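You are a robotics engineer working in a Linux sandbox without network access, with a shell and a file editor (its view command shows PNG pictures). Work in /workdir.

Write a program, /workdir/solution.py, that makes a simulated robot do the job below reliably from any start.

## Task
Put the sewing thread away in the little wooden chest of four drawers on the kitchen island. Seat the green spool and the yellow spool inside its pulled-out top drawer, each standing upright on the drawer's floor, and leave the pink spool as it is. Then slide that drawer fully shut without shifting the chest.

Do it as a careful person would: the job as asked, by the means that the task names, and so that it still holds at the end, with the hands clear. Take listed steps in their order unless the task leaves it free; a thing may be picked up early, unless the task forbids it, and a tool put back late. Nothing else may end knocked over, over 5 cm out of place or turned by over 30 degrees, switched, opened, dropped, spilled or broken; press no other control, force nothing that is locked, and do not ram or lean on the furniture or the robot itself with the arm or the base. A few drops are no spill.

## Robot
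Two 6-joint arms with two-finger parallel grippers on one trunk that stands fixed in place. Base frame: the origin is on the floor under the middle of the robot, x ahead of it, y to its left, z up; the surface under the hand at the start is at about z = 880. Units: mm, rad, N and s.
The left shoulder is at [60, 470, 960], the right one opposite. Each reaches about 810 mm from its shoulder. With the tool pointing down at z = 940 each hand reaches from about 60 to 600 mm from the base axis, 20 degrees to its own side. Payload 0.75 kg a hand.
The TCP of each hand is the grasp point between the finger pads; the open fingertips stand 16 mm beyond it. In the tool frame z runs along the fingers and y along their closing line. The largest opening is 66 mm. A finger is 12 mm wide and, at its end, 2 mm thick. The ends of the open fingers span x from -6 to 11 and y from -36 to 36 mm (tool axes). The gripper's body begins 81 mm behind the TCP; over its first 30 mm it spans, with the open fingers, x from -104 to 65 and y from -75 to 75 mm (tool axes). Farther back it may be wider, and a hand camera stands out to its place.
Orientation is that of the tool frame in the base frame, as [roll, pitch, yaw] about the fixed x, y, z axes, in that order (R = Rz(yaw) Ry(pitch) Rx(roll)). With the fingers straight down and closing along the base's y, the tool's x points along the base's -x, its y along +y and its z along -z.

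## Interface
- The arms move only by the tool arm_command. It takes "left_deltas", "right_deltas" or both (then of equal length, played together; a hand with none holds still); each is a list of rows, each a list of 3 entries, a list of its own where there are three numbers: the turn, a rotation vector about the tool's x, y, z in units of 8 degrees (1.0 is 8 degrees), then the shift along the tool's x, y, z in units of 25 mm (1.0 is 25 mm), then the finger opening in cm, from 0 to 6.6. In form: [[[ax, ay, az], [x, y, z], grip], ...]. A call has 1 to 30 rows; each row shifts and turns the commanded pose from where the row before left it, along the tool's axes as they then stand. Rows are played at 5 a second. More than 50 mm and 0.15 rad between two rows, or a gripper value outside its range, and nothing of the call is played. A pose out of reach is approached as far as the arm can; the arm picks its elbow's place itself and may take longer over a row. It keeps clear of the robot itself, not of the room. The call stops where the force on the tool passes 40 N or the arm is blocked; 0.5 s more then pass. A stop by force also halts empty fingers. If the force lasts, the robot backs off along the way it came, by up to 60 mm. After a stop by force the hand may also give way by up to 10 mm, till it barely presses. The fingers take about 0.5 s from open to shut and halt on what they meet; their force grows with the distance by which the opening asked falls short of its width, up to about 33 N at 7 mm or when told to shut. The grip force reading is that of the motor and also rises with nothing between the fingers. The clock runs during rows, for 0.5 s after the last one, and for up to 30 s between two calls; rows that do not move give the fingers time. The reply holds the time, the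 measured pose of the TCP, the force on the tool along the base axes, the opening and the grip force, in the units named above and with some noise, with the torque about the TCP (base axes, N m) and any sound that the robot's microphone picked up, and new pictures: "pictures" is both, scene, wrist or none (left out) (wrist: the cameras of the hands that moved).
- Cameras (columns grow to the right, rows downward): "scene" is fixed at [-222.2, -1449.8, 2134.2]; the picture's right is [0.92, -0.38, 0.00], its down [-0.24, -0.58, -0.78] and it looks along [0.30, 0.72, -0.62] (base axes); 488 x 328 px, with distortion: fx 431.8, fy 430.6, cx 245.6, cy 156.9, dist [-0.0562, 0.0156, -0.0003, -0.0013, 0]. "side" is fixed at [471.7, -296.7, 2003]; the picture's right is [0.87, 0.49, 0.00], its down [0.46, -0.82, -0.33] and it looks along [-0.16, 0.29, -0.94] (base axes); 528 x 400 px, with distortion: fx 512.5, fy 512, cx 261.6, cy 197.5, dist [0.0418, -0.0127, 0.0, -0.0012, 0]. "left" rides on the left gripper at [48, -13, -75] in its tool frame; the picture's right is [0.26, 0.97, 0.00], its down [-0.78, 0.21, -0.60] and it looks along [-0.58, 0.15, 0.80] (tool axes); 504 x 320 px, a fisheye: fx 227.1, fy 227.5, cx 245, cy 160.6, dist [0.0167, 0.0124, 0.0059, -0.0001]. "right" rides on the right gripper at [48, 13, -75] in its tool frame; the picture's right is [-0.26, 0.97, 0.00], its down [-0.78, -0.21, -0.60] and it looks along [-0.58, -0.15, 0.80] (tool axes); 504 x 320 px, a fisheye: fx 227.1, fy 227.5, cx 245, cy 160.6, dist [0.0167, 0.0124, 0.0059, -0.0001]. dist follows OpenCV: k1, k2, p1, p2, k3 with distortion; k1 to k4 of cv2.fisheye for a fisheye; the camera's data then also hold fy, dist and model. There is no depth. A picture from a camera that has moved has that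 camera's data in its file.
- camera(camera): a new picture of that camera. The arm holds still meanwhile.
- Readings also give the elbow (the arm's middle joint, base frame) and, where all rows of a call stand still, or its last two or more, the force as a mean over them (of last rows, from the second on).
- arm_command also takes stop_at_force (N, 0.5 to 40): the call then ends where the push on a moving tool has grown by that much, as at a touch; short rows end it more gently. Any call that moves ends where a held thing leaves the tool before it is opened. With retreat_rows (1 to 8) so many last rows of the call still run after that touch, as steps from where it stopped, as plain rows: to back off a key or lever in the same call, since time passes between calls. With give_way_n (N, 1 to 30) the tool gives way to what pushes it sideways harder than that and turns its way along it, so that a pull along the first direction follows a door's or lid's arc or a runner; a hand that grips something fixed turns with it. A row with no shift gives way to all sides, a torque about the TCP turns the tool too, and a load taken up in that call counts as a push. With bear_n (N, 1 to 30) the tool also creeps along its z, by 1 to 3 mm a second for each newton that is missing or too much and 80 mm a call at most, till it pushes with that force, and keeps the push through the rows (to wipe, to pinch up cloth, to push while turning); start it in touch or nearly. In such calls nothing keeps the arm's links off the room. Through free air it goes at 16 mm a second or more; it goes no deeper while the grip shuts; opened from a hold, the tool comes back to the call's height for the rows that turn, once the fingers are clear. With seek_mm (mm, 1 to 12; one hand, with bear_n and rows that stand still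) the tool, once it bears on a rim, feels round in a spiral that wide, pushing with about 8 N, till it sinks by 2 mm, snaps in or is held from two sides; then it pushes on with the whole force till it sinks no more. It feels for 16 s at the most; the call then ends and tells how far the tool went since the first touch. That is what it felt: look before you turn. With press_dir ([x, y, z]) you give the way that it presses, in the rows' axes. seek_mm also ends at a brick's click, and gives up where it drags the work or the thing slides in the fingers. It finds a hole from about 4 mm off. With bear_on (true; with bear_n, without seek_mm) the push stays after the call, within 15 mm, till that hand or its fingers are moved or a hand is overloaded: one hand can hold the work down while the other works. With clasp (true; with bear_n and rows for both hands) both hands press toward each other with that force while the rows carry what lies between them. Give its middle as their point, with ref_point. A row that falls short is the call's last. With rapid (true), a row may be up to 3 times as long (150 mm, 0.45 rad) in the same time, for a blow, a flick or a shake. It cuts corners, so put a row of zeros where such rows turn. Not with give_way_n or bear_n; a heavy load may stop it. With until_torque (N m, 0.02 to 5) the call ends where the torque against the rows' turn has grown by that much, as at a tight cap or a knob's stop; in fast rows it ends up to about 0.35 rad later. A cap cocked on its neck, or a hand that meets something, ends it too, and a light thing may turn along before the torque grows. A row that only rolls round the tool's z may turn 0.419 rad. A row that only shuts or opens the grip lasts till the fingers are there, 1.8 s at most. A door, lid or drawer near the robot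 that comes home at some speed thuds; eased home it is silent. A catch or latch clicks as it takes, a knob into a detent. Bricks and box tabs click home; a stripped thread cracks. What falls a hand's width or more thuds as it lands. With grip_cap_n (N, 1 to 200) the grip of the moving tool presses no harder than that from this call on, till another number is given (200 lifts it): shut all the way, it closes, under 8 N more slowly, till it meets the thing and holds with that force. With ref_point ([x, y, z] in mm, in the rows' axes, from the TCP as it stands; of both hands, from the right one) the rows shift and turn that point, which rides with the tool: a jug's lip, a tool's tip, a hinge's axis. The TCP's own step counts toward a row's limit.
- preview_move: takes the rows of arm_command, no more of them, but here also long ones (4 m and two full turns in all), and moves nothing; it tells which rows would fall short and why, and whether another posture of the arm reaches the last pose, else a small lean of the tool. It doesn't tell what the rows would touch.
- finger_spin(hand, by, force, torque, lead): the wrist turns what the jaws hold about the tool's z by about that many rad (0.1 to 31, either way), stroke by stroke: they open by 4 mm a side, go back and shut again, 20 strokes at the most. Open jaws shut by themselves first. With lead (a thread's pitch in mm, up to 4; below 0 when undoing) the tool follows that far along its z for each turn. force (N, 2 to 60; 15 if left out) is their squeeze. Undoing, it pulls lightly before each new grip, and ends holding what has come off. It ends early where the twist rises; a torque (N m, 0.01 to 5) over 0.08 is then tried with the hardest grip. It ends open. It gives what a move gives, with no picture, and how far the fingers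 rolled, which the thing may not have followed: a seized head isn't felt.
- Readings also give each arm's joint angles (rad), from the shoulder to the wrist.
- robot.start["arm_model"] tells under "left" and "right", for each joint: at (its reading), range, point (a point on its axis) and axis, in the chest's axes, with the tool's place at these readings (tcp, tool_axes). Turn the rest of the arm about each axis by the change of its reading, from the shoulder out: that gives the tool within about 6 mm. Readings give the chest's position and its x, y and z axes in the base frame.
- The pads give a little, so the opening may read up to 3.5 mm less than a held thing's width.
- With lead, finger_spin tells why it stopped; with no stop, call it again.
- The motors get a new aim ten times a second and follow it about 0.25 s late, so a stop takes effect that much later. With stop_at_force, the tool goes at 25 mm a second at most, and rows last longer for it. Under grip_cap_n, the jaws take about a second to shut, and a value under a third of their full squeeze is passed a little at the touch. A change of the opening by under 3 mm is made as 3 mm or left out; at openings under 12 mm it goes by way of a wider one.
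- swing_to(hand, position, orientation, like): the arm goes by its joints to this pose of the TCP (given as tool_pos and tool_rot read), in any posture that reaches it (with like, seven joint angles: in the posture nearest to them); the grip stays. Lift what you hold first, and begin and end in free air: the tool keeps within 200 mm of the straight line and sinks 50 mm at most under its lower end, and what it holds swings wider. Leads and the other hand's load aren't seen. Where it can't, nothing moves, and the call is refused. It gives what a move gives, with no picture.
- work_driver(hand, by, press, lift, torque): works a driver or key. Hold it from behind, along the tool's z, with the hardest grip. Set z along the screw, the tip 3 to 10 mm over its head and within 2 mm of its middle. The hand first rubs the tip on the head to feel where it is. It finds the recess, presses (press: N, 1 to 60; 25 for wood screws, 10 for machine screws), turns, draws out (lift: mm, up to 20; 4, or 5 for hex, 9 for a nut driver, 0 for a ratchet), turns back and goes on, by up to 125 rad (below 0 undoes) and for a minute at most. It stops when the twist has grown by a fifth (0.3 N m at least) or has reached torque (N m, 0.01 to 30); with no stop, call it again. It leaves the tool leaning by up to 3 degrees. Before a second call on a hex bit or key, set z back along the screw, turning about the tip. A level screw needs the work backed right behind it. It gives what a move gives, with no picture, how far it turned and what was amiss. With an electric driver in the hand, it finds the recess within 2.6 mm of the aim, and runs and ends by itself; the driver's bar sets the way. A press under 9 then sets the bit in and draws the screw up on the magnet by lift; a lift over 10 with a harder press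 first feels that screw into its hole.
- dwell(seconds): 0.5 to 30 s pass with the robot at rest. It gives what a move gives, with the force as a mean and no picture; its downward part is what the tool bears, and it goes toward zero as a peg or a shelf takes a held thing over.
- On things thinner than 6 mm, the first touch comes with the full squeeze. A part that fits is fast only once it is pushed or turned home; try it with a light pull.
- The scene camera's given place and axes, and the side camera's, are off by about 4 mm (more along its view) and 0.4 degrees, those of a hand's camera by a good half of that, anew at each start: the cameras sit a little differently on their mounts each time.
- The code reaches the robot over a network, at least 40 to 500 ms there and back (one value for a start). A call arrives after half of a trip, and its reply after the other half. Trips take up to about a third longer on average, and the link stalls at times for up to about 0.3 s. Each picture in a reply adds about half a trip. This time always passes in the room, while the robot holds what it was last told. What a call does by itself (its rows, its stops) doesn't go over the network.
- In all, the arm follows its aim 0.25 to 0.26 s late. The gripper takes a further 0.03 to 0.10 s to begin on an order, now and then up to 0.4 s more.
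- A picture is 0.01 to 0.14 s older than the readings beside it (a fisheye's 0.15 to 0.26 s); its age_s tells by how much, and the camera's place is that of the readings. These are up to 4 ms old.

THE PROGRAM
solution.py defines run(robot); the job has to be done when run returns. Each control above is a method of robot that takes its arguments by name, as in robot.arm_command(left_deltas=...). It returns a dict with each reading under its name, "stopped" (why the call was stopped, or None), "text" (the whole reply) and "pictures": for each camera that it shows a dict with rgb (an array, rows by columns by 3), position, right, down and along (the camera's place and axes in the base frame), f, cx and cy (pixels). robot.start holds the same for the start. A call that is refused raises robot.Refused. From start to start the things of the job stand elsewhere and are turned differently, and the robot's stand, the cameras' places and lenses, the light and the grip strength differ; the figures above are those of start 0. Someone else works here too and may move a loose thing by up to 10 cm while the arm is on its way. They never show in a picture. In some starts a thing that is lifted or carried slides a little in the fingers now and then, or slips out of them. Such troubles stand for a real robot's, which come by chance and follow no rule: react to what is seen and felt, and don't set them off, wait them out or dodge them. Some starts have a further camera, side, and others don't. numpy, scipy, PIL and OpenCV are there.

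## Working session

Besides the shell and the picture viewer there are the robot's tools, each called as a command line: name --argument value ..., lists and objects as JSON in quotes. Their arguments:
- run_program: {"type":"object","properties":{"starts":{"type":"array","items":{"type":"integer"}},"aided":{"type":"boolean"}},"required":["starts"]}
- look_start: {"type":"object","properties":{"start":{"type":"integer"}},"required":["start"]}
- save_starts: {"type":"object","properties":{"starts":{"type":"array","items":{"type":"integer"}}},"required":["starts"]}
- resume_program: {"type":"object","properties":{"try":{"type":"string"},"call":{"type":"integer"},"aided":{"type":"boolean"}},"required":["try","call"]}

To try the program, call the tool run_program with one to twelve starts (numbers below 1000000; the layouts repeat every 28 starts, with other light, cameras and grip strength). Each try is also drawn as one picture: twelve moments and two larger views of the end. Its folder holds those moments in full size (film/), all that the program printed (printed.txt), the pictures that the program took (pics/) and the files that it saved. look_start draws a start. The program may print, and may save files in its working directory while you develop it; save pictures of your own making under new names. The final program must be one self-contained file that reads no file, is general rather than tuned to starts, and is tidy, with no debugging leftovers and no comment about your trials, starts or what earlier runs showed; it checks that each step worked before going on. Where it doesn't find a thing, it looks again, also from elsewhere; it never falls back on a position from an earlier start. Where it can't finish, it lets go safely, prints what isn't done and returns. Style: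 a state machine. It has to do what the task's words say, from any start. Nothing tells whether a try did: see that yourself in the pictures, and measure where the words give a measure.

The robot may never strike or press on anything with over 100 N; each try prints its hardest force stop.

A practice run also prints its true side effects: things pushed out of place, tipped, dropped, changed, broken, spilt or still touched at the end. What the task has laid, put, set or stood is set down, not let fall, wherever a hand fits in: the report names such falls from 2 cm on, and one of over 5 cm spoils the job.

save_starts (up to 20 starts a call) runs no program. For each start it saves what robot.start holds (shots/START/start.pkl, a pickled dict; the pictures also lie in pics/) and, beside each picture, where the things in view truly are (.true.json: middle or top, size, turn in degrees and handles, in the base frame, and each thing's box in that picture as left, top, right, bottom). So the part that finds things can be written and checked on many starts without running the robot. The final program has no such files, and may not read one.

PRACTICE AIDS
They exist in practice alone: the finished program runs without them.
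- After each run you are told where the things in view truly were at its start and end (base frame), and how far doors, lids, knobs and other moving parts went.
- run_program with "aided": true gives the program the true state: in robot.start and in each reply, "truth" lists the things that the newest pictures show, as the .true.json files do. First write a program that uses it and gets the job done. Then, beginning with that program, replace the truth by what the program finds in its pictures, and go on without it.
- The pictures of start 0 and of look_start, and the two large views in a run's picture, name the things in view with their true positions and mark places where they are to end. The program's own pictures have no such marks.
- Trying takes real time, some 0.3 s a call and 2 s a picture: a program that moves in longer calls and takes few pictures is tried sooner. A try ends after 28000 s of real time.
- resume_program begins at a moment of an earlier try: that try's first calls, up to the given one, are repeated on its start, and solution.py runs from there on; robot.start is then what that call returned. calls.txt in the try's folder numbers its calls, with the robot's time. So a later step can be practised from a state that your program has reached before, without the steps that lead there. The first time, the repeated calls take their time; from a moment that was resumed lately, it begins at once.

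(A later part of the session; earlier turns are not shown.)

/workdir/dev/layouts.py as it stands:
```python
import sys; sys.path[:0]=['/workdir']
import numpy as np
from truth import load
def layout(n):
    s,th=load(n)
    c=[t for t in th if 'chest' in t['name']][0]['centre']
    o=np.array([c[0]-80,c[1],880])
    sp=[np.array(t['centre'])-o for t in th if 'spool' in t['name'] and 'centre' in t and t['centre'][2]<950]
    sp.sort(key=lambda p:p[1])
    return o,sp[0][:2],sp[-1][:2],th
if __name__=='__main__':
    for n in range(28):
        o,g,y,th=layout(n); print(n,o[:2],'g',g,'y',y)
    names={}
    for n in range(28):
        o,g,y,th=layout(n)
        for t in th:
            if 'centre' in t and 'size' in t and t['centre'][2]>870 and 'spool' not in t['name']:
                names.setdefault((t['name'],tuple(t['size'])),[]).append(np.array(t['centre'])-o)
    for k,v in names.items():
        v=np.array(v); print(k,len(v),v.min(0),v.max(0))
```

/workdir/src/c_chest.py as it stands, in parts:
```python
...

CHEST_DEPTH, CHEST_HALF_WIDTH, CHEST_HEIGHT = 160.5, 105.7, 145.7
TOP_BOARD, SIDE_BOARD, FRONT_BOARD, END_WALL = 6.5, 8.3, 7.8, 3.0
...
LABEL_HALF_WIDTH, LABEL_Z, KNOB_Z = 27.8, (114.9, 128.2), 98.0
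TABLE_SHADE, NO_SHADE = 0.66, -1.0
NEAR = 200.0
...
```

```bash
cd /workdir && cat src/h_rig.py src/i_job.py
```

```text
# ---------------------------------------------------------------------------------- moving the arms

# How far the command leads each joint that moves down or up, and how that grows as the arm reaches out.
JOINT_SLACK = np.array([[-3, 10, -8, -0.5, -3.5, -2], [3, 12, 8, 0.5, 3.5, 2]]) / 1000
SLACK_BY_REACH = np.array([[0, -7.6e-5, 0, 0, 0, 0], [0, -0.4e-5, 0, 0, 0, 0]])
FAST, STEADY, SLOW = 24.0, 12.0, 5.0  # mm a row
ROWS_A_CALL = 30


class Stopped(Exception):
    """A move ended early."""


def joint_slack(joints):
    reach = UPPER_ARM * np.sin(joints[1] + ELBOW_KINK) + FOREARM * np.sin(joints[1] + joints[2])
    return JOINT_SLACK + SLACK_BY_REACH * max(reach, 250)


def row(step, opening):
    """A row of arm_command for a step that is given as a pose in the tool's frame."""
    return [(turn_vector(step[:3, :3]) / np.radians(8)).tolist(), (step[:3, 3] / 25).tolist(), opening / 10]


def reported_tool(reply, hand):
    return pose(Rotation.from_euler("xyz", reply[f"{hand}_tool_rot"]).as_matrix(), reply[f"{hand}_tool_pos"])


def reported_camera(picture):
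    return pose(np.c_[picture["right"], picture["down"], picture["along"]], picture["position"])


class Arm:
    """One arm: its readings, its camera, and moves to true poses in the chest's frame."""

    def __init__(self, robot, calibration, hand):
        self.robot, self.calibration, self.hand = robot, calibration, hand
        tool = reported_tool(robot.start, hand)
        self.joints, self.lead = inverse_kinematics(hand, tool), np.zeros(6)
        self.opening = self.grip = min(robot.start[f"{hand}_opening"], FULLY_OPEN)
        self.mount, self.mount_known = inverse(tool) @ reported_camera(robot.start["pictures"][hand]), False

    @property
    def tool(self):
        return self.calibration.tool(self.hand, self.joints)

    def command(self, rows, **options):
        reply = self.robot.arm_command(**{f"{self.hand}_deltas": rows}, pictures="none", **options)
        joints = inverse_kinematics(self.hand, reported_tool(reply, self.hand))
        self.calibration.arm_moved(self.hand, joints - self.joints)
        self.joints, self.opening = joints, reply[f"{self.hand}_opening"]
        if reply["stopped"]:
            self.lead = np.zeros(6)
            raise Stopped(reply["stopped"])

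    def set_grip(self, *openings):
        self.grip = openings[-1]
        self.command([row(np.eye(4), opening) for opening in openings])

    def shift(self, offset):
        """Move the command by a short offset, gently and with no lead for friction."""
        count = int(length(offset) / 2.5) + 1
        self.command([row(pose(np.eye(3), offset @ self.tool[:3, :3] / count), self.grip)] * count)

    def follow(self, path, pace):
        """Go along a path of tool poses. The command leads each joint by what its friction takes."""
        path = [self.tool, *path]
        steps = np.array([difference(b, a) for a, b in zip(path, path[1:])])
        marks = np.r_[0, np.cumsum(np.maximum(length(steps[:, 3:]), 280 * length(steps[:, :3])))]
        count = int(marks[-1] / pace) + 1
        joints = np.array([self.calibration.joints(self.hand, tool) for tool in path])
        stations = np.stack([np.interp(np.linspace(0, marks[-1], count + 1)[1:], marks, joint) for joint in joints.T], 1)
        for part in np.array_split(stations, -(-count // ROWS_A_CALL)):
            rows, here, aim = [], self.joints, forward_kinematics(self.hand, self.joints + self.lead)
            for station in part:
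                change = np.clip(12 * (station - here), -0.35 / pace, 0.35 / pace)
                self.lead, here = np.clip(self.lead + change, *joint_slack(station)), station
                previous, aim = aim, forward_kinematics(self.hand, station + self.lead)
                rows.append(row(inverse(previous) @ aim, self.grip))
            self.command(rows)

    def settle(self, target, tolerance=1.2, tries=3):
        """Correct the last millimetres."""
        for _ in range(tries):
            if length(difference(target, self.tool)[3:]) > tolerance:
                self.follow([target], SLOW)

    def look(self, held=None):
        """Take a picture and fit the chest in it, leaving out a held spool's part of it."""
        picture = self.robot.camera(camera=self.hand)["pictures"][self.hand]
        if not self.mount_known and self.opening > FULLY_OPEN - 2:
            mount = measure_mount(View(picture, self.mount, self.opening))
            self.mount, self.mount_known = (self.mount, False) if mount is None else (mount, True)
        view = View(picture, self.mount, self.opening, held)
        self.calibration.observe(view, self.hand, self.joints)
        return view
# ------------------------------------------------------------------------------- the state machine

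COLOURS = ("green", "yellow")
PARKING = {"left": pose(leaning(-20, 10), [-190, 340, 250]), "right": pose(leaning(20, 10), [-190, -340, 250])}
# Hand, tool pose, and the middle of what its camera sees best from there.
LOOKOUTS = [(hand, pose(leaning(heading, tilt), position), np.array(middle)) for hand, position, heading, tilt, middle in (
    ("left", (-150, 110, 260), -25, 8, (-90, 110, 20)), ("left", (-130, 290, 210), -35, 10, (-70, 250, 20)),
    ("left", (-60, 110, 200), -60, 20, (-55, 55, 100)), ("left", (20, 250, 210), -70, 5, (50, 190, 20)),
    ("left", (-110, 190, 100), -75, 30, (-70, 60, 0)), ("left", (-130, 400, 240), 0, 10, (0, 400, 20)),
    ("right", (-150, -270, 220), 30, 10, (-70, -250, 20)), ("right", (-130, -170, 190), 40, 10, (-80, -110, 20)),
    ("right", (-90, -40, 200), 55, 20, (-55, 40, 110)), ("right", (20, -250, 210), 70, 5, (60, -190, 20)),
    ("right", (-110, -130, 100), 70, 30, (-70, 0, 0)), ("right", (-130, -400, 240), 0, 10, (0, -400, 20)))]
WATCH_POSE = pose(leaning(65, 20), [-100, -140, 150])
SIGHT_RANGE = 420.0
CLOSING_OPENINGS, HOLDING_RANGE = (38.0, 33.0, 29.0, 24.0, 18.0), (20.0, 32.0)
PUSH_OPENING, PUSH_TILT = 54.0, 45.0
SHUT_GAP, CHEST_LEEWAY = 0.8, 6.0
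MOST_VISITS = 20


class GiveUp(Exception):
    """The job can't be finished."""


def is_seated(spool, slide):
    x, y, z = spool[:3, 3]
    return not is_lying(spool) and abs(z - SEATED_Z) < 5 and could_rest((x, y), DRAWER_FLOOR, slide)


def is_shaded(spool, slide):
    return spool[2, 3] < DRAWER_WALL_Z[1] + 8 and could_rest(spool[:3, 3], DRAWER_FLOOR, slide)


def pushing_pose(slide):
    """The tool's pose with a fingertip on either side of the knob of the drawer at that slide."""
    axes = leaning(0, PUSH_TILT)
    return pose(axes, [-slide - FRONT_BOARD, DRAWER_Y, KNOB_Z] - FINGER[0, 0] * axes[:, 2])


class Job:
    """Each state is a method that does one step, checks it, and returns the state to go on with."""

    def __init__(self, robot):
        self.robot, self.calibration = robot, Calibration()
        self.arms = {hand: Arm(robot, self.calibration, hand) for hand in HANDS}
        self.arm, self.parked = self.arms["left"], set()
        self.spools, self.seats, self.last_seen, self.detoured = {}, {}, {}, set()
        self.colour = self.plan = self.hold = self.place = self.chest_before = self.failure = None
        self.doubts = 0

    def run(self):
        state, visits = self.survey, Counter()
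        while state:
            visits[state.__name__] += 1
            try:
                if visits[state.__name__] > MOST_VISITS:
                    raise GiveUp(f"the step '{state.__name__}' fails again and again")
                state = state()
            except (Stopped, self.robot.Refused) as stop:
                print(f"Stopped in '{state.__name__}': {stop}")
                state = self.recover
            except GiveUp as reason:
                state = None if self.failure else self.give_up
                self.failure, visits = self.failure or reason, Counter()
        self.report()

    # Helpers of the states.

    def planner(self, arm=None):
        return Planner(self.calibration, (arm or self.arm).hand, self.spools.values())

    def travel(self, arm, target, pace=FAST):
        planner, hold = self.planner(arm), self.hold if arm is self.arm else None
        body = hand_points(max(arm.opening, arm.grip), hold, resting=False)
        self.parked.discard(arm.hand)
        arm.follow(planner.route(arm.tool, planner.leaned(target), body), STEADY if hold else pace)

    def park(self, arm):
        if arm.hand not in self.parked:
            self.travel(arm, PARKING[arm.hand])
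            self.parked.add(arm.hand)

    def take_turn(self, hand):
        """Park the other arm, so that this one has the table to itself."""
        self.park(self.arms["right" if hand == "left" else "left"])
        self.arm = self.arms[hand]
        self.parked.discard(hand)

    def look(self):
        return self.arm.look(self.hold.pose if self.hold else None)

    def look_from(self, hand, tool):
        self.take_turn(hand)
        self.travel(self.arm, tool)
        if not self.hold and self.arm.grip < FULLY_OPEN:
            self.arm.set_grip(FULLY_OPEN)
        return self.look()

    def sight(self, view, colour):
        """The spool as the view shows it, if it does. One that was seated is known by its bore."""
        if colour in self.seats:
            spool = find_by_bore(view, shifted(self.seats[colour], [-view.slide, 0, 0]), SEATED_CONTRAST)
            if spool is not None:
                return Sighting(spool, 1.0, 0.0)
        sighting = find_spool(view, colour)
        near = sighting and length(sighting.pose[:3, 3] - view.camera[:3, 3]) < SIGHT_RANGE
        return sighting if near and (colour in COLOURS or is_seated(sighting.pose, view.slide)) else None

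    def remember(self, colour, spool):
        self.spools[colour], self.last_seen[colour] = spool, spool[:3, 3]

    def note_standing(self, view):
        for colour in (*COLOURS, "pink"):
            sighting = None if self.hold and colour == self.colour else self.sight(view, colour)
            if sighting and not is_lying(sighting.pose):
                self.remember(colour, sighting.pose)

    def seated(self, colour):
        return colour in self.spools and is_seated(self.spools[colour], self.calibration.slide)

    def is_last(self):
        return all(self.seated(colour) for colour in COLOURS if colour != self.colour)

    def lift(self, pace):
        """Leave a tight spot by the roomiest way."""
        first, second = self.planner().way_out(self.arm.tool, hand_points(self.arm.opening, self.hold))
        self.arm.follow(first, SLOW)
        self.arm.follow(second, pace)

    def check_hold(self, view):
        """Measure how the spool sits between the fingers, and tell whether that is known now.

        In the drawer's shade it can't be measured, but the bore shows whether it has slid.
        """
        if not HOLDING_RANGE[0] < self.arm.opening < HOLDING_RANGE[1]:
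            raise Stopped(f"the {self.colour} spool is not between the fingers")
        expected = self.arm.tool @ self.hold.pose
        if is_shaded(expected, view.slide):
            spool = find_by_bore(view, expected, BORE_CONTRAST)
            return spool is not None and length(difference(spool, expected)[3:]) < 3
        sighting = find_held_spool(view, self.colour, expected)
        if sighting:
            spool = inverse(self.arm.tool) @ sighting.pose
            self.hold = Hold(np.degrees(np.arctan2(-spool[0, 2], -spool[2, 2])), spool[:3, 3])
        return bool(sighting)

    def choose_place(self):
        planner = self.planner()
        if self.plan.staging:
            place = planner.table_place(self.hold, [self.plan.staging])
        else:
            place = planner.drawer_place(self.hold, self.is_last())
        return place or planner.table_place(self.hold, STAGING_SPOTS)

    def place_pose(self, height=0.0):
        tool = self.hold.tool(self.place.heading, self.place.centre, self.place.lying)
        return self.planner().leaned(shifted(tool, height * UP))

    def place_still_serves(self):
        planner, tool = self.planner(), self.hold.tool(self.place.heading, self.place.centre, self.place.lying)
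        room = planner.room([tool], hand_points(RELEASE_OPENING, self.hold))[0]
        return planner.spare_reach(tool) > -4 and room > max(LEAST_ROOM, self.place.room - 3)

    # The states.

    def survey(self):
        """Find the chest, and let each arm see it twice, which also tells where its hand truly is."""
        for hand in [self.arm.hand] if self.hold else HANDS:
            sights = 0
            for _, tool, _ in (entry for entry in LOOKOUTS if entry[0] == hand):
                if sights < 2 and (self.calibration.chest_found or tool[2, 3] > CRUISE_Z + 30):
                    view = self.look_from(hand, tool)
                    if view.shows_chest:
                        sights += 1
                        self.note_standing(view)
            if not sights and self.calibration.chest_found:
                raise GiveUp(f"the {hand} hand's camera doesn't recognise the chest")
        if not self.calibration.chest_found:
            raise GiveUp("the chest is not to be found")
        return self.carry if self.hold else self.choose

    def lose_chest(self):
        """The chest isn't where it was: all places have to be found anew."""
        self.calibration.forget_chest()
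        self.spools.clear()
        return self.survey

    def choose(self):
        waiting = [colour for colour in COLOURS if not self.seated(colour)]
        if not waiting:
            return self.inspect
        self.colour = waiting[0]
        return self.reach if self.colour in self.spools else self.search

    def search(self):
        """Look for the spool from one lookout after another. One that seems to lie is looked at twice."""
        self.spools.pop(self.colour, None)
        middle, lying = self.last_seen.get(self.colour, np.zeros(3)), []
        for hand, tool, _ in sorted(LOOKOUTS, key=lambda entry: length((entry[2] - middle) * [1, 1, 2])):
            view = self.look_from(hand, tool)
            if view.lacks_chest:
                return self.lose_chest
            sighting = self.sight(view, self.colour)
            if sighting and not is_lying(sighting.pose):
                self.remember(self.colour, sighting.pose)
                return self.choose
            lying += [sighting] if sighting else []
            if len(lying) == 2:
                break
        if not lying:
            raise GiveUp(f"the {self.colour} spool is not to be found")
        self.remember(self.colour, min(lying, key=lambda sighting: sighting.misfit).pose)
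        return self.choose

    def reach(self):
        """Plan the spool's transfer, hover before it and make sure that it is still there."""
        spool = self.spools[self.colour]
        others = [place for colour, place in self.spools.items() if colour != self.colour]
        detour_cost = 50.0 if self.colour in self.detoured else DETOUR_COST
        self.plan = plan_transfer(self.calibration, spool, others, self.is_last(), detour_cost)
        if not self.plan:
            return self.search
        self.take_turn(self.plan.hand)
        self.arm.grip = GRASP_OPENING
        self.travel(self.arm, self.approach()[0])
        view = self.look()
        if view.lacks_chest:
            return self.lose_chest
        sighting = self.sight(view, self.colour)
        if not sighting:
            return self.search
        self.remember(self.colour, sighting.pose)
        as_planned = (length(sighting.pose[:3, 3] - spool[:3, 3]) < 6 and abs(sighting.pose[:3, 2] @ spool[:3, 2]) > 0.99)
        return self.grasp if as_planned and not self.seated(self.colour) else self.choose

    def approach(self):
        """The path from the hovering pose to the planned grasp of the spool where it was last seen."""
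        take, others = self.plan.take, [place for colour, place in self.spools.items() if colour != self.colour]
        tool = self.plan.hold.tool(take.heading, self.spools[self.colour][:3, 3], take.lying)
        way = Planner(self.calibration, self.plan.hand, others).way_out(tool, hand_points(GRASP_OPENING))[0]
        return way[::-1] + [tool]

    def grasp(self):
        """Bring the fingers about the spool, look once more, and close them."""
        path = self.approach()
        self.arm.settle(path[0], 3.0)
        self.arm.follow(path[1:-2], SLOW)
        self.arm.settle(path[-1])
        sighting, spool = self.sight(self.look(), self.colour), self.spools[self.colour]
        if not sighting or length(sighting.pose[:3, 3] - spool[:3, 3]) > 9:
            self.lift(STEADY)
            return self.search
        self.remember(self.colour, sighting.pose)
        self.arm.settle(self.approach()[-1], 2.0)
        self.hold, self.doubts = self.plan.hold, 0
        del self.spools[self.colour]
        self.seats.pop(self.colour, None)
        self.arm.set_grip(*CLOSING_OPENINGS)
        self.check_hold(self.look())
        return self.carry

    def carry(self):
        """Lift the spool and take it to above its place."""
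        self.lift(STEADY)
        self.place = self.choose_place()
        if not self.place:
            raise GiveUp(f"there is no place for the {self.colour} spool")
        self.travel(self.arm, self.place_pose(CRUISE_Z + SPOOL_HALF - self.place.centre[2]))
        return self.set_down

    def set_down(self):
        """Lower the spool in ever shorter steps, checking the hold and the place before each."""
        level = np.inf
        for height in (STANDOFF + 5, 16, 5, 0, 0, 0):
            view = self.look()
            if view.lacks_chest:
                self.lift(STEADY)
                return self.lose_chest
            if not self.check_hold(view) and self.doubts < 2:
                self.doubts += 1
                return self.carry
            if not self.place_still_serves():
                return self.carry
            target = self.place_pose(height)
            miss = difference(target, self.arm.tool)
            landed = miss[5] > -1.2 or miss[5] > -4 and self.arm.tool[2, 3] > level - 1
            if height == 0 and landed and length(miss[3:5]) < 4 and length(miss[:3]) < 0.08:
                break
            level = self.arm.tool[2, 3]
            self.arm.follow(self.planner().line(self.arm.tool, target), SLOW)
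        return self.release

    def release(self):
        self.arm.set_grip(27.0, 32.0, RELEASE_OPENING)
        spool, self.hold = self.arm.tool @ self.hold.pose, None
        self.remember(self.colour, spool)
        if self.plan.staging:
            self.detoured.add(self.colour)
        if is_shaded(spool, self.calibration.slide):
            self.seats[self.colour] = pose(np.eye(3), [spool[0, 3] + self.calibration.slide, spool[1, 3], SEATED_Z])
        self.arm.follow(self.planner().way_out(self.arm.tool, hand_points(RELEASE_OPENING))[0], SLOW)
        return self.finish if self.failure else self.verify

    def verify(self):
        """See that the spool stands where it was left."""
        self.arm.set_grip(GRASP_OPENING)
        view = self.look()
        del self.spools[self.colour]
        self.note_standing(view)
        return self.choose

    def inspect(self):
        """See both spools standing in the drawer at the same time, before it is shut."""
        view = self.look_from(*min(LOOKOUTS, key=lambda entry: (entry[0] != "left", -entry[2][2]))[:2])
        if not view.shows_chest:
            return self.lose_chest
        for colour in COLOURS:
            del self.spools[colour]
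        self.note_standing(view)
        return self.meet_drawer if all(self.seated(colour) for colour in COLOURS) else self.choose

    def meet_drawer(self):
        """The right hand's camera watches the gap, and the left hand goes before the drawer's front."""
        self.take_turn("left")
        self.arm.grip = PUSH_OPENING
        self.travel(self.arm, pushing_pose(self.calibration.slide + 30))
        self.look()
        self.travel(self.arms["right"], WATCH_POSE)
        if not self.arms["right"].look().shows_chest:
            return self.lose_chest
        if self.chest_before is None:
            self.chest_before = self.calibration.chest
        return self.push

    def watch_drawer(self, advance, doubt):
        """Measure the gap after a push, and see that the chest has stayed where it was."""
        self.calibration.drawer_pushed(advance, doubt)
        if not self.arms["right"].look().shows_chest:
            raise Stopped("the drawer is out of sight")
        if length(difference(self.calibration.chest, self.chest_before)[3:]) > CHEST_LEEWAY:
            raise GiveUp("the chest gives way before the drawer does")

    def push(self):
        """Slide the drawer most of the way in."""
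        for gap in (80.0, 50.0, 25.0):
            if self.calibration.slide > gap:
                self.arm.follow(self.planner().line(self.arm.tool, pushing_pose(gap)), SLOW)
                self.watch_drawer(self.calibration.slide - gap, 6.0)
        return self.ease_home

    def ease_home(self):
        """Close the rest of the gap by its measured width, as the chest slides if pushed beyond that."""
        gap = max(self.calibration.slide, 0)
        advance = gap + 1.2 if gap < 3 else 0.75 * gap
        self.arm.shift(np.array([advance, 0, 0]))
        self.watch_drawer(advance, 1.5)
        return self.withdraw if gap < 3 and self.calibration.slide < SHUT_GAP else self.ease_home

    def withdraw(self):
        """Take the hand off the drawer and see that it stays shut."""
        self.arm.shift(np.array([-40.0, 0, 0]))
        self.watch_drawer(0, 1.5)
        return self.finish if self.calibration.slide < 2 * SHUT_GAP else self.meet_drawer

    def recover(self):
        """After a stop: go on with a spool that is still held, or else get clear and look again."""
        self.arm.set_grip(*[self.arm.grip] * 3)
        if self.hold and HOLDING_RANGE[0] < self.arm.opening < HOLDING_RANGE[1]:
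            return self.carry
        if self.hold:
            self.hold, self.last_seen[self.colour] = None, self.arm.tool[:3, 3] * [1, 1, 0.5]
            self.arm.set_grip(RELEASE_OPENING)
        self.lift(STEADY)
        if self.failure:
            return self.finish
        return self.meet_drawer if self.chest_before is not None else self.choose

    def give_up(self):
        """Put down whatever is held, on the table."""
        if self.hold:
            self.plan.staging = min(STAGING_SPOTS, key=lambda spot: length(spot - self.arm.tool[:2, 3]))
        return self.carry if self.hold else self.finish

    def finish(self):
        self.park(self.arm)
        for arm in self.arms.values():
            self.park(arm)

    def report(self):
        undone = [f"the {colour} spool is not seated" for colour in COLOURS
                  if self.chest_before is None and not self.seated(colour)]
        undone += ["the drawer is not shut"] if self.calibration.slide > 2 * SHUT_GAP else []
        if undone:
            print(f"Not done, as {self.failure}: {'; '.join(undone)}.")
        else:
            print("Done: both spools stand in the drawer, and it is shut.")


def run(robot):
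    Job(robot).run()
```

```bash
cd /workdir && cat build.py dev/hook.py tr.sh dev/lib.py dev/calib_eval.py dev/t18.py dev/reg.py
```

```text
import sys,glob
parts=[f for f in sorted(glob.glob('/workdir/src/*.py'))]
extra=sys.argv[1:]
if any('exp' in e for e in extra): parts=[p for p in parts if '_job' not in p]
open('/workdir/solution.py','w').write('\n\n'.join(open(f).read() for f in parts+['/workdir/dev/'+e+'.py' for e in extra]))
# development wrapper: logs every call and draws what was fitted
import pickle
np.set_printoptions(precision=1, suppress=True, linewidth=170)
_LINES=[]
def _p(*a): _LINES.append(' '.join(str(x) for x in a))
class _Logged:
    def __init__(s,robot): s.robot=robot; s.start=robot.start; s.Refused=robot.Refused; s.log=[('start',{},robot.start)]; s.ims=[]; s.last=robot.start; s.views=[]; s.states=[]
    def __getattr__(s,name):
        f=getattr(s.robot,name)
        def call(**kw):
            r=f(**kw); s.log.append((name,kw,r))
            if 'left_tool_pos' in r: s.last=r
            if r.get('stopped'): _p('STOP',len(s.log)-1,r['stopped'])
            if 'sound' in r.get('text',''): _p('SOUND',len(s.log)-1,[l for l in r['text'].split('\n') if 'sound' in l])
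            return r
        return call
    def note(s,v,arm,held):
        im=cv2.resize(v.rgb.astype(np.uint8)[...,::-1],None,fx=2,fy=2,interpolation=cv2.INTER_CUBIC)
        e=visible_edges(v.slide,v.camera[:3,3]); px,al,no=v.edge_pixels(v.camera,e); k=look_up(v.backdrop,px)>0; m=0
        if k.any():
            off,h=v.nearest_steps(px[k],al[k],(no*e.coarseness[:,None])[k],2); good=(abs(off)<.9)&(h>.04); m=good.sum()
            for u,g in zip(px[k],good): cv2.circle(im,tuple(np.round(u*2+.5).astype(int)),2,(0,255,0) if g else (0,0,255),-1)
        cv2.putText(im,'c%d %s'%(len(s.log)-1,s.states[-1] if s.states else ''),(8,620),0,1.1,(0,255,255),2)
        tr=''; t=s.log[-1][2].get('truth')
        if t:
            c=[x for x in s.start['truth'] if 'sewing chest' in x['name']][0]['centre']; o=np.array([c[0]-80,c[1],880])
            tr=' '.join('%s%s'%((np.array(x['centre'])-o).astype(int).tolist(),'t%d'%x['tilt'] if x['tilt'] else '') for x in t if 'spool' in x['name'] and 'centre' in x).replace(', ',',')+''.join(' slide %.1f'%x['now'] for x in t if x['name']=='thread drawer' and 'now' in x and x['now']<111.5)+''.join(' CHEST %s'%(np.array(x['centre'])-c) for x in t if 'sewing chest' in x['name'] and np.any(np.array(x['centre'])!=c))
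        _p(' v%d c%d %s %s %d/%d s%.1f'%(len(s.ims),len(s.log)-1,arm.hand[0],'ok' if v.shows_chest else 'LACK' if v.lacks_chest else 'no',m,k.sum(),v.slide),tr)
        v.im=im; s.ims.append(im); s.views.append(dict(call=len(s.log)-1,hand=arm.hand,mount=v.mount,camera=v.camera,slide=v.slide,opening=v.opening,held=held,state=s.states[-1] if s.states else '',colour=s.job.colour))
def _draw(v,P,col=(255,0,0)):
    for ring in (v.project(v.camera,apply(P,SPOOL_RINGS[:,[2,3]]))).reshape(-1,24,2):
        cv2.polylines(v.im,[np.round((ring*2+.5)*16).astype(np.int32)],True,col,1,cv2.LINE_AA,4)
_look=Arm.look
def _l(arm,held=None):
    v=_look(arm,held); arm.robot.note(v,arm,held); return v
Arm.look=_l
_fs=find_spool
def find_spool(v,c):
    s=_fs(v,c)
    if s: _draw(v,s.pose); _p('    ',c,s.pose[:3,3],'LYING %s'%s.pose[:2,2] if is_lying(s.pose) else '','%.2f %.2f'%(s.overlap,s.misfit))
    return s
_fh=find_held_spool
def find_held_spool(v,c,e):
    s=_fh(v,c,e)
    if s:
        _draw(v,s.pose); H=inverse(v.camera@inverse(v.mount))@s.pose
        _p('     held',s.pose[:3,3],'t%.0f'%np.degrees(np.arccos(s.pose[2,2])),'in tool',H[:3,3],'%.0f'%np.degrees(np.arctan2(-H[0,2],-H[2,2])),'%.2f %.2f'%(s.overlap,s.misfit),'op',v.opening)
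    else: _p('     held NONE op',v.opening)
    return s
_fb=find_by_bore
def find_by_bore(v,P,c,*a,**k):
    r=_fb(v,P,c,*a,**k); m=0
    if a: return r
    if r is not None:
        _draw(v,r,(0,255,255)); m=max(x for x in np.arange(0.1,1.2,.1) if x<c or _fb(v,P,x,**k) is not None)
    _p('     bore',P[:3,3],'NONE' if r is None else '-> %s c%.1f'%(r[:3,3]-P[:3,3],m))
    return r
_follow=Arm.follow
def _f(arm,path,pace):
    _follow(arm,path,pace); d=difference(arm.tool,path[-1]); _p('       move c%d'%(len(arm.robot.log)-1),arm.hand[0],path[-1][:3,3].round(),'err',d[3:],'%.1f'%np.degrees(length(d[:3])))
Arm.follow=_f
def _wrap(name):
    f=getattr(Job,name)
    def g(job):
        job.robot.states.append(name); _p('==',name,job.colour or '','c%d'%(len(job.robot.log)-1)); r=f(job)
        if name=='reach' and job.plan: P=job.plan; _p('   plan',P.hand,'tilt',P.hold.tilt,'h%.0f'%P.take.heading,'room %.1f'%P.take.room,P.staging,'worth %.1f'%P.worth)
        if name=='carry': P=job.place; _p('   place h',P.heading,P.centre,'room %.1f'%P.room,'spare %.0f'%job.planner().spare_reach(job.place_pose()))
        return r
    g.__name__=name; setattr(Job,name,g)
for _n in 'survey lose_chest choose search reach grasp carry set_down release verify inspect meet_drawer push ease_home withdraw recover give_up finish'.split(): _wrap(_n)
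def run(robot):
    L=_Logged(robot); L.job=Job(L)
    try: L.job.run()
    finally:
        for _,_,r in L.log:
            for k in ('scene','side'): r.get('pictures',{}).pop(k,None)
        pickle.dump((L.log,L.views),open('log.pkl','wb')); open('trace.txt','w').write('\n'.join(_LINES)+'\n')
        for i,im in enumerate(L.ims): cv2.imwrite('fit%02d.jpg'%i,im)
        print(' '.join(s[:4] for s in L.states if s!='choose'))
#!/bin/bash
# tr.sh run from_pattern lines
grep -v -e '== choose' -e '  pink' runs/$1/trace.txt | sed 's/\[1,58,101\]//; s/   */ /g; s/the force on the tool passed.*/FORCE/' | sed -n "/$2/,\$p" | head -${3:-40} | cut -c1-120
import glob, sys, pickle, json, time
sys.path[:0]=['/workdir','/workdir/dev']
for _f in sorted(glob.glob('/workdir/src/*.py')): exec(compile(open(_f).read(),_f,'exec'))
np.set_printoptions(precision=2, suppress=True, linewidth=170)
from mont import mont
def read_tool(r,h): return pose(Rotation.from_euler('xyz',r[h+'_tool_rot']).as_matrix(), r[h+'_tool_pos'])
def campose(p): return pose(np.c_[p['right'],p['down'],p['along']],p['position'])
def draw(v,s=2,cam=None,slide=112):
    im=cv2.resize(v.rgb.astype(np.uint8)[...,::-1],None,fx=s,fy=s,interpolation=cv2.INTER_CUBIC)
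    fr=cv2.resize(v.free,None,fx=s,fy=s); im[cv2.morphologyEx(fr,cv2.MORPH_GRADIENT,np.ones((2,2),np.uint8))>0]=(255,0,255)
    cam=v.camera if cam is None else cam
    if cam is not None:
        e=visible_edges(slide,cam[:3,3]); px,al,no=v.edge_pixels(cam,e); k=look_up(v.backdrop,px)>0
        off,h=v.nearest_steps(px[k],al[k],(no*e.coarseness[:,None])[k],2)
        for u,g in zip(px[k],(abs(off)<.9)&(h>.04)): cv2.circle(im,tuple(np.round((u+.5)*s-.5).astype(int)),1,(0,255,0) if g else (0,0,255),-1)
    return im
def draw_spool(im,v,P,s,col=(255,0,0)):
    for ring in (v.project(v.camera,apply(P,SPOOL_RINGS[:,[2,3]]))).reshape(-1,24,2):
        cv2.polylines(im,[np.round(((ring+.5)*s-.5)*16).astype(np.int32)],True,col,1,cv2.LINE_AA,4)
    return im
def loadviews():
    V=[]
    for d in pickle.load(open('/workdir/v/views.pkl','rb')):
        v=View.__new__(View); v.__dict__=d; v.slide=112.; V.append(v)
    return V
def runviews(run):
    log,views=pickle.load(open(f'/workdir/runs/{run}/log.pkl','rb')); V=[]
    for d in views:
        v=View(log[d['call']][2]['pictures'][d['hand']],d['mount'],d['opening'],d.get('held')); v.camera,v.slide,v.hand,v.call=d['camera'],d['slide'],d['hand'],d['call']; v.reply=log[d['call']][2]; V.append(v)
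    return V
# replays recorded pictures through the filter; scores it by the true places of the spools
import lib,os,sys
from lib import *
from multiprocessing import Pool
from reg import spools_of
cv2.setNumThreads(1)
def marks(run):
    f=f'/workdir/v/marks_{run}.pkl'
    if os.path.exists(f): return pickle.load(open(f,'rb'))
    V=runviews(run); log,D=pickle.load(open(f'/workdir/runs/{run}/log.pkl','rb')); M={}
    for i,v in enumerate(V):
        S=spools_of(log,v.call); M[i]=[]
        if len(S)<3 or D[i]['state'] in('meet_drawer','push','ease_home','withdraw'): continue
        for (c,t),col in zip(S,('green','yellow','pink')):
            if D[i]['held'] is not None and D[i]['colour']==col:
                if D[i]['state']=='set_down' and c[2]<175: M[i].append(('held',apply(inverse(v.mount),D[i]['held'][:3,3]),c))
            elif D[i]['state'] in('reach','grasp','survey','verify','inspect'):
                s=find_spool(v,col)
                if s and not is_lying(s.pose) and length(s.pose[:3,3]-c)<20 and (D[i]['state'] not in('reach','grasp') or col==D[i]['colour']):
                    M[i].append((D[i]['state'],apply(inverse(v.camera),s.pose[:3,3]),c+[0,0,.5*(c[2]<50)]))
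    pickle.dump(M,open(f,'wb')); return M
def one(a):
    run,code=a; exec(code,lib.__dict__)
    log,D=pickle.load(open(f'/workdir/runs/{run}/log.pkl','rb')); M=marks(run); C=lib.Calibration(); out=[]
    q={h:inverse_kinematics(h,read_tool(log[0][2],h)) for h in HANDS}; at={d['call']:i for i,d in enumerate(D)}; n_set=0
    for k,(n,kw,r) in enumerate(log):
        if n=='arm_command':
            h='left' if 'left_deltas' in kw else 'right'; j=inverse_kinematics(h,read_tool(r,h)); C.arm_moved(h,j-q[h]); q[h]=j
        if k in at:
            i=at[k]; d=D[i]; h=d['hand']
            if d['state']=='meet_drawer': break
            n_set=n_set+1 if d['state']=='set_down' else 0
            if n_set>7: continue
            v=lib.View(r['pictures'][h],d['mount'],d['opening'],d['held']); C.observe(v,h,q[h])
            for kind,p,c in M[i]:
                e=apply(v.camera,p); o=v.camera[:3,3]
                if kind!='held': e=o+(e-o)*(c[2]-o[2])/(e[2]-o[2])
                out.append((kind,run,i,e-c,C.slide))
    return out
def evaluate(code,prefixes,worst=0):
    runs=[r for r in sorted(os.listdir('/workdir/runs')) if any(r.startswith(a) for a in prefixes) and r!='010_start5' and os.path.exists(f'/workdir/runs/{r}/log.pkl')]
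    t=time.time()
    with Pool(2,maxtasksperchild=1) as p: R=sum(p.map(one,[(r,code) for r in runs],1),[])
    line=''
    for kind in('held','verify','grasp','reach','survey'):
        E=np.array([r[3] for r in R if r[0]==kind]); L=length(E)
        line+=' %s %.2f/%.1f/%.1f'%(kind[:4],np.sqrt((L**2).mean()),np.percentile(L,90),L.max())+(' bias %s sd %s'%(E.mean(0).round(1),E.std(0).round(1)) if kind=='held' else '')
    print(line,'slide %.1f'%np.std([r[4] for r in R]),'%ds'%(time.time()-t),'|',code[:90].replace('\n',';'),flush=True)
    for r in sorted([r for r in R if r[0]!='survey'],key=lambda r:-length(r[3]))[:worst]: print('   ',r[:3],r[3])
    return R
if __name__=='__main__':
    for code in sys.argv[2:]: evaluate(open(code).read() if os.path.exists(code) else code,sys.argv[1].split(','),int(os.environ.get('W',0)))
from lib import *
from layouts import layout
up=lambda x,y,z=DRAWER_FLOOR:pose(np.eye(3),[x,y,z+SPOOL_HALF])
def clutter_gap(o,th,T):
    P=apply(T,hand_points(GRASP_OPENING)[0]); g=99
    for t in th:
        if t['name'] in('noodle bowl','ice dish'):
            c=np.array(t['centre'])-o; R,H=t['size'][0]/2,t['size'][2]; r=length(P[:,:2]-c[:2]); z=P[:,2]
            rad=R*(0.55+0.45*np.sqrt(np.clip(z/H,0,1)))
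            g=min(g,np.where(z<H,r-rad,np.hypot(np.maximum(r-R,0),z-H)).min())
    return g
if __name__=='__main__':
  for n in map(int,sys.argv[1:]):
    o,g,y,th=layout(n); C=Calibration(); C.state[:2]=o[:2]; others=[up(1,58)]; line=f'{n:2d}'; t=time.time()
    for sp,rest,last in ((g,[up(*y,0)],False),(y,[],True)):
        p=plan_transfer(C,up(*sp,0),others+rest,last,DETOUR_COST)
        if p is None: line+=' | NONE'; continue
        P=Planner(C,p.hand,others+rest); l=P.drawer_place(p.hold,last) if not p.staging else P.table_place(p.hold,[p.staging])
        body=hand_points(25,p.hold); a,b=p.hold.tool(p.take.heading,p.take.centre),p.hold.tool(l.heading,l.centre)
        path=sum(P.way_out(a,body),[])+sum(P.way_out(b,body),[])
        line+=f' | {p.hand[0]}{"T" if p.staging else "D"} t{p.hold.tilt} h{p.take.heading} r{p.take.room:.0f} c{clutter_gap(o,th,a):.0f} >h{l.heading} {l.centre[0]:.0f},{l.centre[1]:.0f} r{l.room:.0f} s{P.spare_reach(b):.0f} p{P.room(path,body).min():.0f}'
        others.append(up(*l.centre[:2]))
    print(line,round(time.time()-t),flush=True)
# finder against the truth on the views of aided runs
from lib import *
import os
from multiprocessing import Pool
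def spools_of(log,call):
    c=[x for x in log[0][2]['truth'] if 'sewing chest' in x['name']][0]['centre']; o=np.array([c[0]-80,c[1],880])
    return [(np.array(x['centre'])-o,x['tilt']) for x in log[call][2].get('truth',[]) if 'spool' in x['name'] and 'centre' in x]
def one(run):
    V=runviews(run); log,D=pickle.load(open(f'/workdir/runs/{run}/log.pkl','rb')); out=[]
    if 'truth' not in log[0][2]: return []
    for i,v in enumerate(V):
        if D[i]['state'] in('meet_drawer','push','ease_home','withdraw'): continue
        S=spools_of(log,v.call)
        if len(S)<3: continue
        for (c,t),col in zip(S,('green','yellow','pink')):
            if D[i]['held'] is not None and D[i]['colour']==col: continue
            if col=='pink': continue
            eye=v.camera[:3,3]; d=length(c-eye); pts=c+np.array([[0,0,0],[0,0,21],[0,0,-10]])
            vis=(look_up(v.backdrop,v.project(v.camera,pts))>0).all() and (cast_rays(chest_boxes(v.slide),eye,unit(pts-eye))[0]>d-25).all() and d<330
            s=find_spool(v,col)
            if s and length(s.pose[:3,3]-eye)>SIGHT_RANGE: s=None
            e=length(s.pose[:3,3]-c) if s else None
            k='ok' if s and e<9 and is_lying(s.pose)==(t>45) else 'WRONG' if s else 'MISS' if vis else 'hidden'
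            out.append((k,run,i,D[i]['state'],col,c.round().tolist(),round(d),None if not s else (s.pose[:3,3].round().tolist(),bool(is_lying(s.pose)),round(s.overlap,2),round(s.misfit,2))))
    return out
if __name__=='__main__':
    runs=[r for r in sorted(os.listdir('/workdir/runs')) if any(r.startswith(a) for a in sys.argv[1:]) and os.path.exists(f'/workdir/runs/{r}/log.pkl')]
    with Pool(2) as p: R=sum(p.map(one,runs),[])
    print(Counter((r[0],r[4]) for r in R))
    for r in R:
        if r[0] in('WRONG','MISS'): print(*[str(x).replace('np.float64','').replace('np.float32','') for x in r])
```

```bash
cd /workdir && cp -r src v/src_before_bundle && python3 - <<'E'
import re
p='src/c_chest.py'; s=open(p).read()
old=s[s.index('CHEST_DEPTH, CHEST_HALF_WIDTH'):s.index('TABLE_SHADE')]
new='''CHEST_DEPTH, CHEST_HALF_WIDTH, CHEST_HEIGHT = 160.2, 105.9, 144.8
TOP_BOARD, SIDE_BOARD, FRONT_BOARD, END_WALL = 6.7, 8.7, 8.1, 2.8
DRAWER_Y, DRAWER_PITCH, DRAWER_LENGTH, FULL_SLIDE = 49.8, 65.3, 145.0, 112.3
DRAWER_INSIDE, DRAWER_OUTSIDE, DRAWER_FLOOR, DRAWER_WALL_Z = 41.1, 43.9, 79.5, (75.4, 125.8)
FRONT_HALF_WIDTH, FRONT_Z = 48.4, (70.7, 134.6)
LABEL_HALF_WIDTH, LABEL_Z, KNOB_Z = 27.6, (114.0, 127.1), 98.0
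'''
open(p,'w').write(s.replace(old,new))
E
export OMP_NUM_THREADS=1 OPENBLAS_NUM_THREADS=1; cd dev; W=6 timeout 550 python3 calib_eval.py 010,011 'pass' 'EDGE_NOISE=2.0' 'EDGE_NOISE=2.0;PLAY_SPREAD=PLAY_SPREAD*1.3'
```

```text
 held 1.66/2.1/5.5 bias [-0.2 -0.6  0.7] sd [0.6 0.8 0.9] veri 1.54/2.3/5.2 gras 3.24/4.1/10.7 reac 5.48/9.5/19.6 surv 3.23/5.4/9.2 slide 0.7 87s | pass
    ('reach', '011_start4', 4) [-15.7  -11.71   0.  ]
    ('reach', '010_start2', 4) [10.86 -7.61  0.  ]
    ('grasp', '010_start0', 5) [-0.47 10.71  0.  ]
    ('reach', '010_start0', 4) [-1.91 10.02  0.  ]
    ('reach', '011_start6', 4) [-0.66 -9.44  0.  ]
    ('reach', '011_start6', 5) [ 0.93 -7.72  0.  ]
 held 1.67/2.2/5.5 bias [-0.2 -0.6  0.7] sd [0.6 0.8 0.9] veri 1.56/2.3/5.2 gras 3.52/3.8/13.9 reac 5.61/9.1/19.9 surv 3.31/5.2/10.0 slide 0.7 85s | EDGE_NOISE=2.0
    ('reach', '011_start4', 4) [-15.91 -11.99   0.  ]
    ('grasp', '010_start0', 5) [-0.83 13.83  0.  ]
    ('reach', '010_start2', 4) [10.88 -7.4   0.  ]
    ('reach', '010_start0', 4) [-2.73 12.82  0.  ]
    ('reach', '011_start6', 4) [-0.58 -9.09  0.  ]
    ('reach', '011_start6', 5) [ 1.04 -7.35 -0.  ]
 held 1.69/2.3/5.5 bias [-0.2 -0.6  0.7] sd [0.7 0.8 1. ] veri 1.58/2.3/5.3 gras 3.36/3.7/12.2 reac 5.40/6.1/20.2 surv 3.28/5.2/10.1 slide 0.7 110s | EDGE_NOISE=2.0;PLAY_SPREAD=PLAY_SPREAD*1.3
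    ('reach', '011_start4', 4) [-16.17 -12.1    0.  ]
    ('reach', '010_start2', 4) [11.02 -7.03  0.  ]
    ('grasp', '010_start0', 5) [-0.57 12.15  0.  ]
    ('reach', '010_start0', 4) [-2.24 11.41  0.  ]
    ('reach', '011_start8', 14) [ 3.17 -5.19  0.  ]
    ('grasp', '011_start8', 15) [ 2.74 -5.35  0.  ]
```

```bash
cd /workdir && cat dev/replay.py; ./tr.sh 011_start5 '== inspect' 45
```

```text
from lib import *
class End(Exception): pass
class Replay:
    class Refused(Exception): pass
    def __init__(s,run,upto):
        s.log,_=pickle.load(open(f'/workdir/runs/{run}/log.pkl','rb')); s.start=s.log[0][2]; s.i=0; s.upto=upto
    def __getattr__(s,name):
        def call(**kw):
            s.i+=1
            if s.i>s.upto: s.kw=kw; raise End
            assert s.log[s.i][0]==name,(s.i,name)
            return s.log[s.i][2]
        return call
def replay(run,upto):
    R=Replay(run,upto); J=Job(R)
    try: J.run()
    except End: pass
    return R,J
== inspect yellow c72
 move c73 l [-60. 110. 200.] err [ 0.4 2.3 -5.2] 1.0
 v24 c75 l ok 346/436 s112.2 [-50,46,101] [-91,48,101] 
 bore [-48.7 45.1 101. ] -> [-0.7 0.7 0. ] c0.6
 bore [-90. 48.2 101. ] NONE
 yellow [-90. 47.9 100.9] 0.71 0.29
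== meet_drawer yellow c75
 move c76 l [-161. 50. 109.] err [-1.4 0.9 2.7] 0.7
 v25 c77 l ok 107/160 s112.3 [-50,46,101] [-91,48,101] 
 move c78 r [-100. -140. 150.] err [-1.3 0.6 0.2] 0.9
 v26 c79 r ok 248/400 s112.3 [-50,46,101] [-91,48,101] 
== push yellow c79
 move c80 l [-99. 50. 109.] err [-0.6 -3.8 1.6] 0.4
 v27 c81 r ok 200/400 s76.2 [-14,46,101] [-55,48,101] [38,58,101] slide 75.5
 move c82 l [-69. 50. 109.] err [-0.8 -1.7 -1.1] 0.3
 v28 c83 r ok 247/469 s46.2 [15,46,101] [-26,48,101] [67,58,101] slide 46.4
 move c84 l [-44. 50. 109.] err [-0.5 -1.1 -0.7] 0.0
 v29 c85 r ok 244/468 s21.4 [40,46,101] [-1,48,101] [91,58,101] slide 21.6
== ease_home yellow c85
 v30 c87 r ok 261/437 s5.3 [56,46,101] [15,48,101] [108,58,101] slide 5.6
== ease_home yellow c87
 v31 c89 r ok 266/436 s1.2 [60,46,101] [19,48,101] [111,58,101] slide 1.6
== ease_home yellow c89
 v32 c91 r ok 282/469 s-0.4 [62,46,101] [21,48,101] [113,58,101] slide -0.0
== withdraw yellow c91
 v33 c93 r ok 327/471 s-0.2 [62,46,101] [21,48,101] [113,58,101] slide 0.0
== finish yellow c93
 move c94 l [-190. 340. 250.] err [-7.3 5. 7.5] 1.7
 move c95 r [-190. -340. 250.] err [-0.5 -1.5 -4.4] 0.6
```

```bash
cd /workdir/dev && export OMP_NUM_THREADS=1 OPENBLAS_NUM_THREADS=1; (python3 t18.py $(seq 0 13) > ../v/p1.txt &  python3 t18.py $(seq 14 27) > ../v/p2.txt; wait); cat ../v/p1.txt ../v/p2.txt
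```

```text
 0 | rD t20 h70 r12 c99 >h60 -49,54 r12 s31 p12 | lD t10 h-40 r12 c38 >h0 -85,50 r8 s0 p8 5
 1 | rD t20 h40 r12 c99 >h60 -49,54 r12 s31 p12 | lD t10 h-110 r11 c99 >h0 -85,50 r8 s0 p8 5
 2 | rT t20 h40 r12 c99 >h60 -100,-100 r12 s102 p12 | lD t25 h-70 r12 c99 >h-70 -49,38 r12 s79 p12 4
 3 | rD t25 h30 r12 c99 >h60 -49,58 r11 s8 p12 | lD t0 h-50 r12 c99 >h0 -85,50 r9 s22 p9 4
 4 | rD t20 h40 r12 c99 >h60 -49,54 r12 s31 p12 | lD t10 h-40 r12 c54 >h0 -85,50 r8 s0 p8 5
 5 | lD t30 h-60 r12 c99 >h-70 -49,34 r11 s62 p12 | lD t10 h-40 r11 c89 >h0 -85,50 r9 s16 p10 4
 6 | rD t35 h30 r12 c99 >h80 -49,66 r9 s1 p12 | lD t10 h-90 r9 c99 >h0 -85,50 r9 s16 p10 6
 7 | rD t20 h70 r12 c-1 >h60 -49,54 r12 s31 p12 | lD t10 h-50 r12 c99 >h0 -85,50 r8 s0 p8 5
 8 | rD t35 h30 r12 c99 >h80 -49,66 r9 s1 p12 | lD t15 h-70 r12 c99 >h-100 -65,34 r8 s6 p8 6
 9 | rD t25 h50 r12 c99 >h60 -49,58 r11 s8 p12 | lT t45 h-90 r6 c99 >h-60 -80,220 r12 s317 p9 5
10 | rD t35 h20 r12 c99 >h80 -49,66 r9 s1 p12 | lD t20 h-80 r12 c99 >h-80 -53,30 r7 s23 p7 6
11 | rD t25 h30 r12 c99 >h60 -49,58 r11 s8 p12 | lD t0 h-40 r12 c69 >h0 -85,50 r9 s22 p9 4
12 | rD t25 h40 r12 c99 >h60 -49,58 r11 s8 p12 | lD t0 h-30 r12 c66 >h0 -85,50 r9 s22 p9 4
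13 | rD t25 h50 r12 c99 >h60 -49,58 r11 s8 p12 | lD t0 h-30 r12 c40 >h0 -85,50 r9 s22 p9 4
14 | rD t20 h20 r12 c99 >h60 -49,54 r12 s31 p12 | lD t10 h-40 r12 c54 >h0 -85,50 r8 s0 p8 5
15 | rD t40 h60 r12 c99 >h80 -49,66 r7 s6 p12 | lD t0 h-90 r12 c99 >h0 -85,50 r10 s58 p10 6
16 | rD t20 h20 r12 c99 >h60 -49,54 r12 s31 p12 | lT t45 h-90 r8 c99 >h-60 -80,220 r12 s290 p9 5
17 | rD t20 h30 r12 c99 >h60 -49,54 r12 s31 p12 | lD t10 h-110 r12 c99 >h0 -85,50 r8 s0 p8 5
18 | rD t25 h40 r12 c99 >h60 -49,58 r11 s8 p12 | lD t0 h-40 r12 c81 >h0 -85,50 r9 s22 p9 4
19 | lD t30 h-50 r12 c99 >h-70 -49,34 r11 s125 p12 | lD t0 h-30 r12 c89 >h0 -85,50 r10 s58 p10 4
20 | rD t25 h50 r12 c99 >h60 -49,58 r11 s8 p12 | lD t0 h-80 r12 c99 >h0 -85,50 r9 s22 p9 5
21 | rD t25 h60 r12 c99 >h60 -49,58 r11 s8 p12 | lD t0 h-80 r12 c99 >h0 -85,50 r9 s22 p9 5
22 | rD t35 h50 r12 c99 >h80 -49,66 r9 s1 p12 | lD t25 h-90 r11 c99 >h-80 -49,30 r7 s36 p7 6
23 | rD t20 h50 r12 c99 >h60 -49,54 r12 s31 p12 | lD t10 h-40 r12 c66 >h0 -85,50 r8 s0 p8 5
24 | rT t10 h30 r12 c99 >h60 -100,-100 r12 s66 p12 | lD t40 h-90 r9 c99 >h-90 -57,38 r9 s106 p12 5
25 | lD t25 h0 r12 c99 >h-70 -49,38 r12 s111 p12 | lD t0 h-30 r12 c53 >h0 -85,50 r10 s58 p10 4
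26 | rD t25 h40 r12 c99 >h60 -49,58 r11 s8 p12 | lD t0 h-90 r12 c99 >h0 -85,50 r9 s22 p9 5
27 | rD t25 h30 r12 c99 >h60 -49,58 r11 s8 p12 | lT t35 h-40 r12 c86 >h-30 -30,260 r12 s278 p12 5
```

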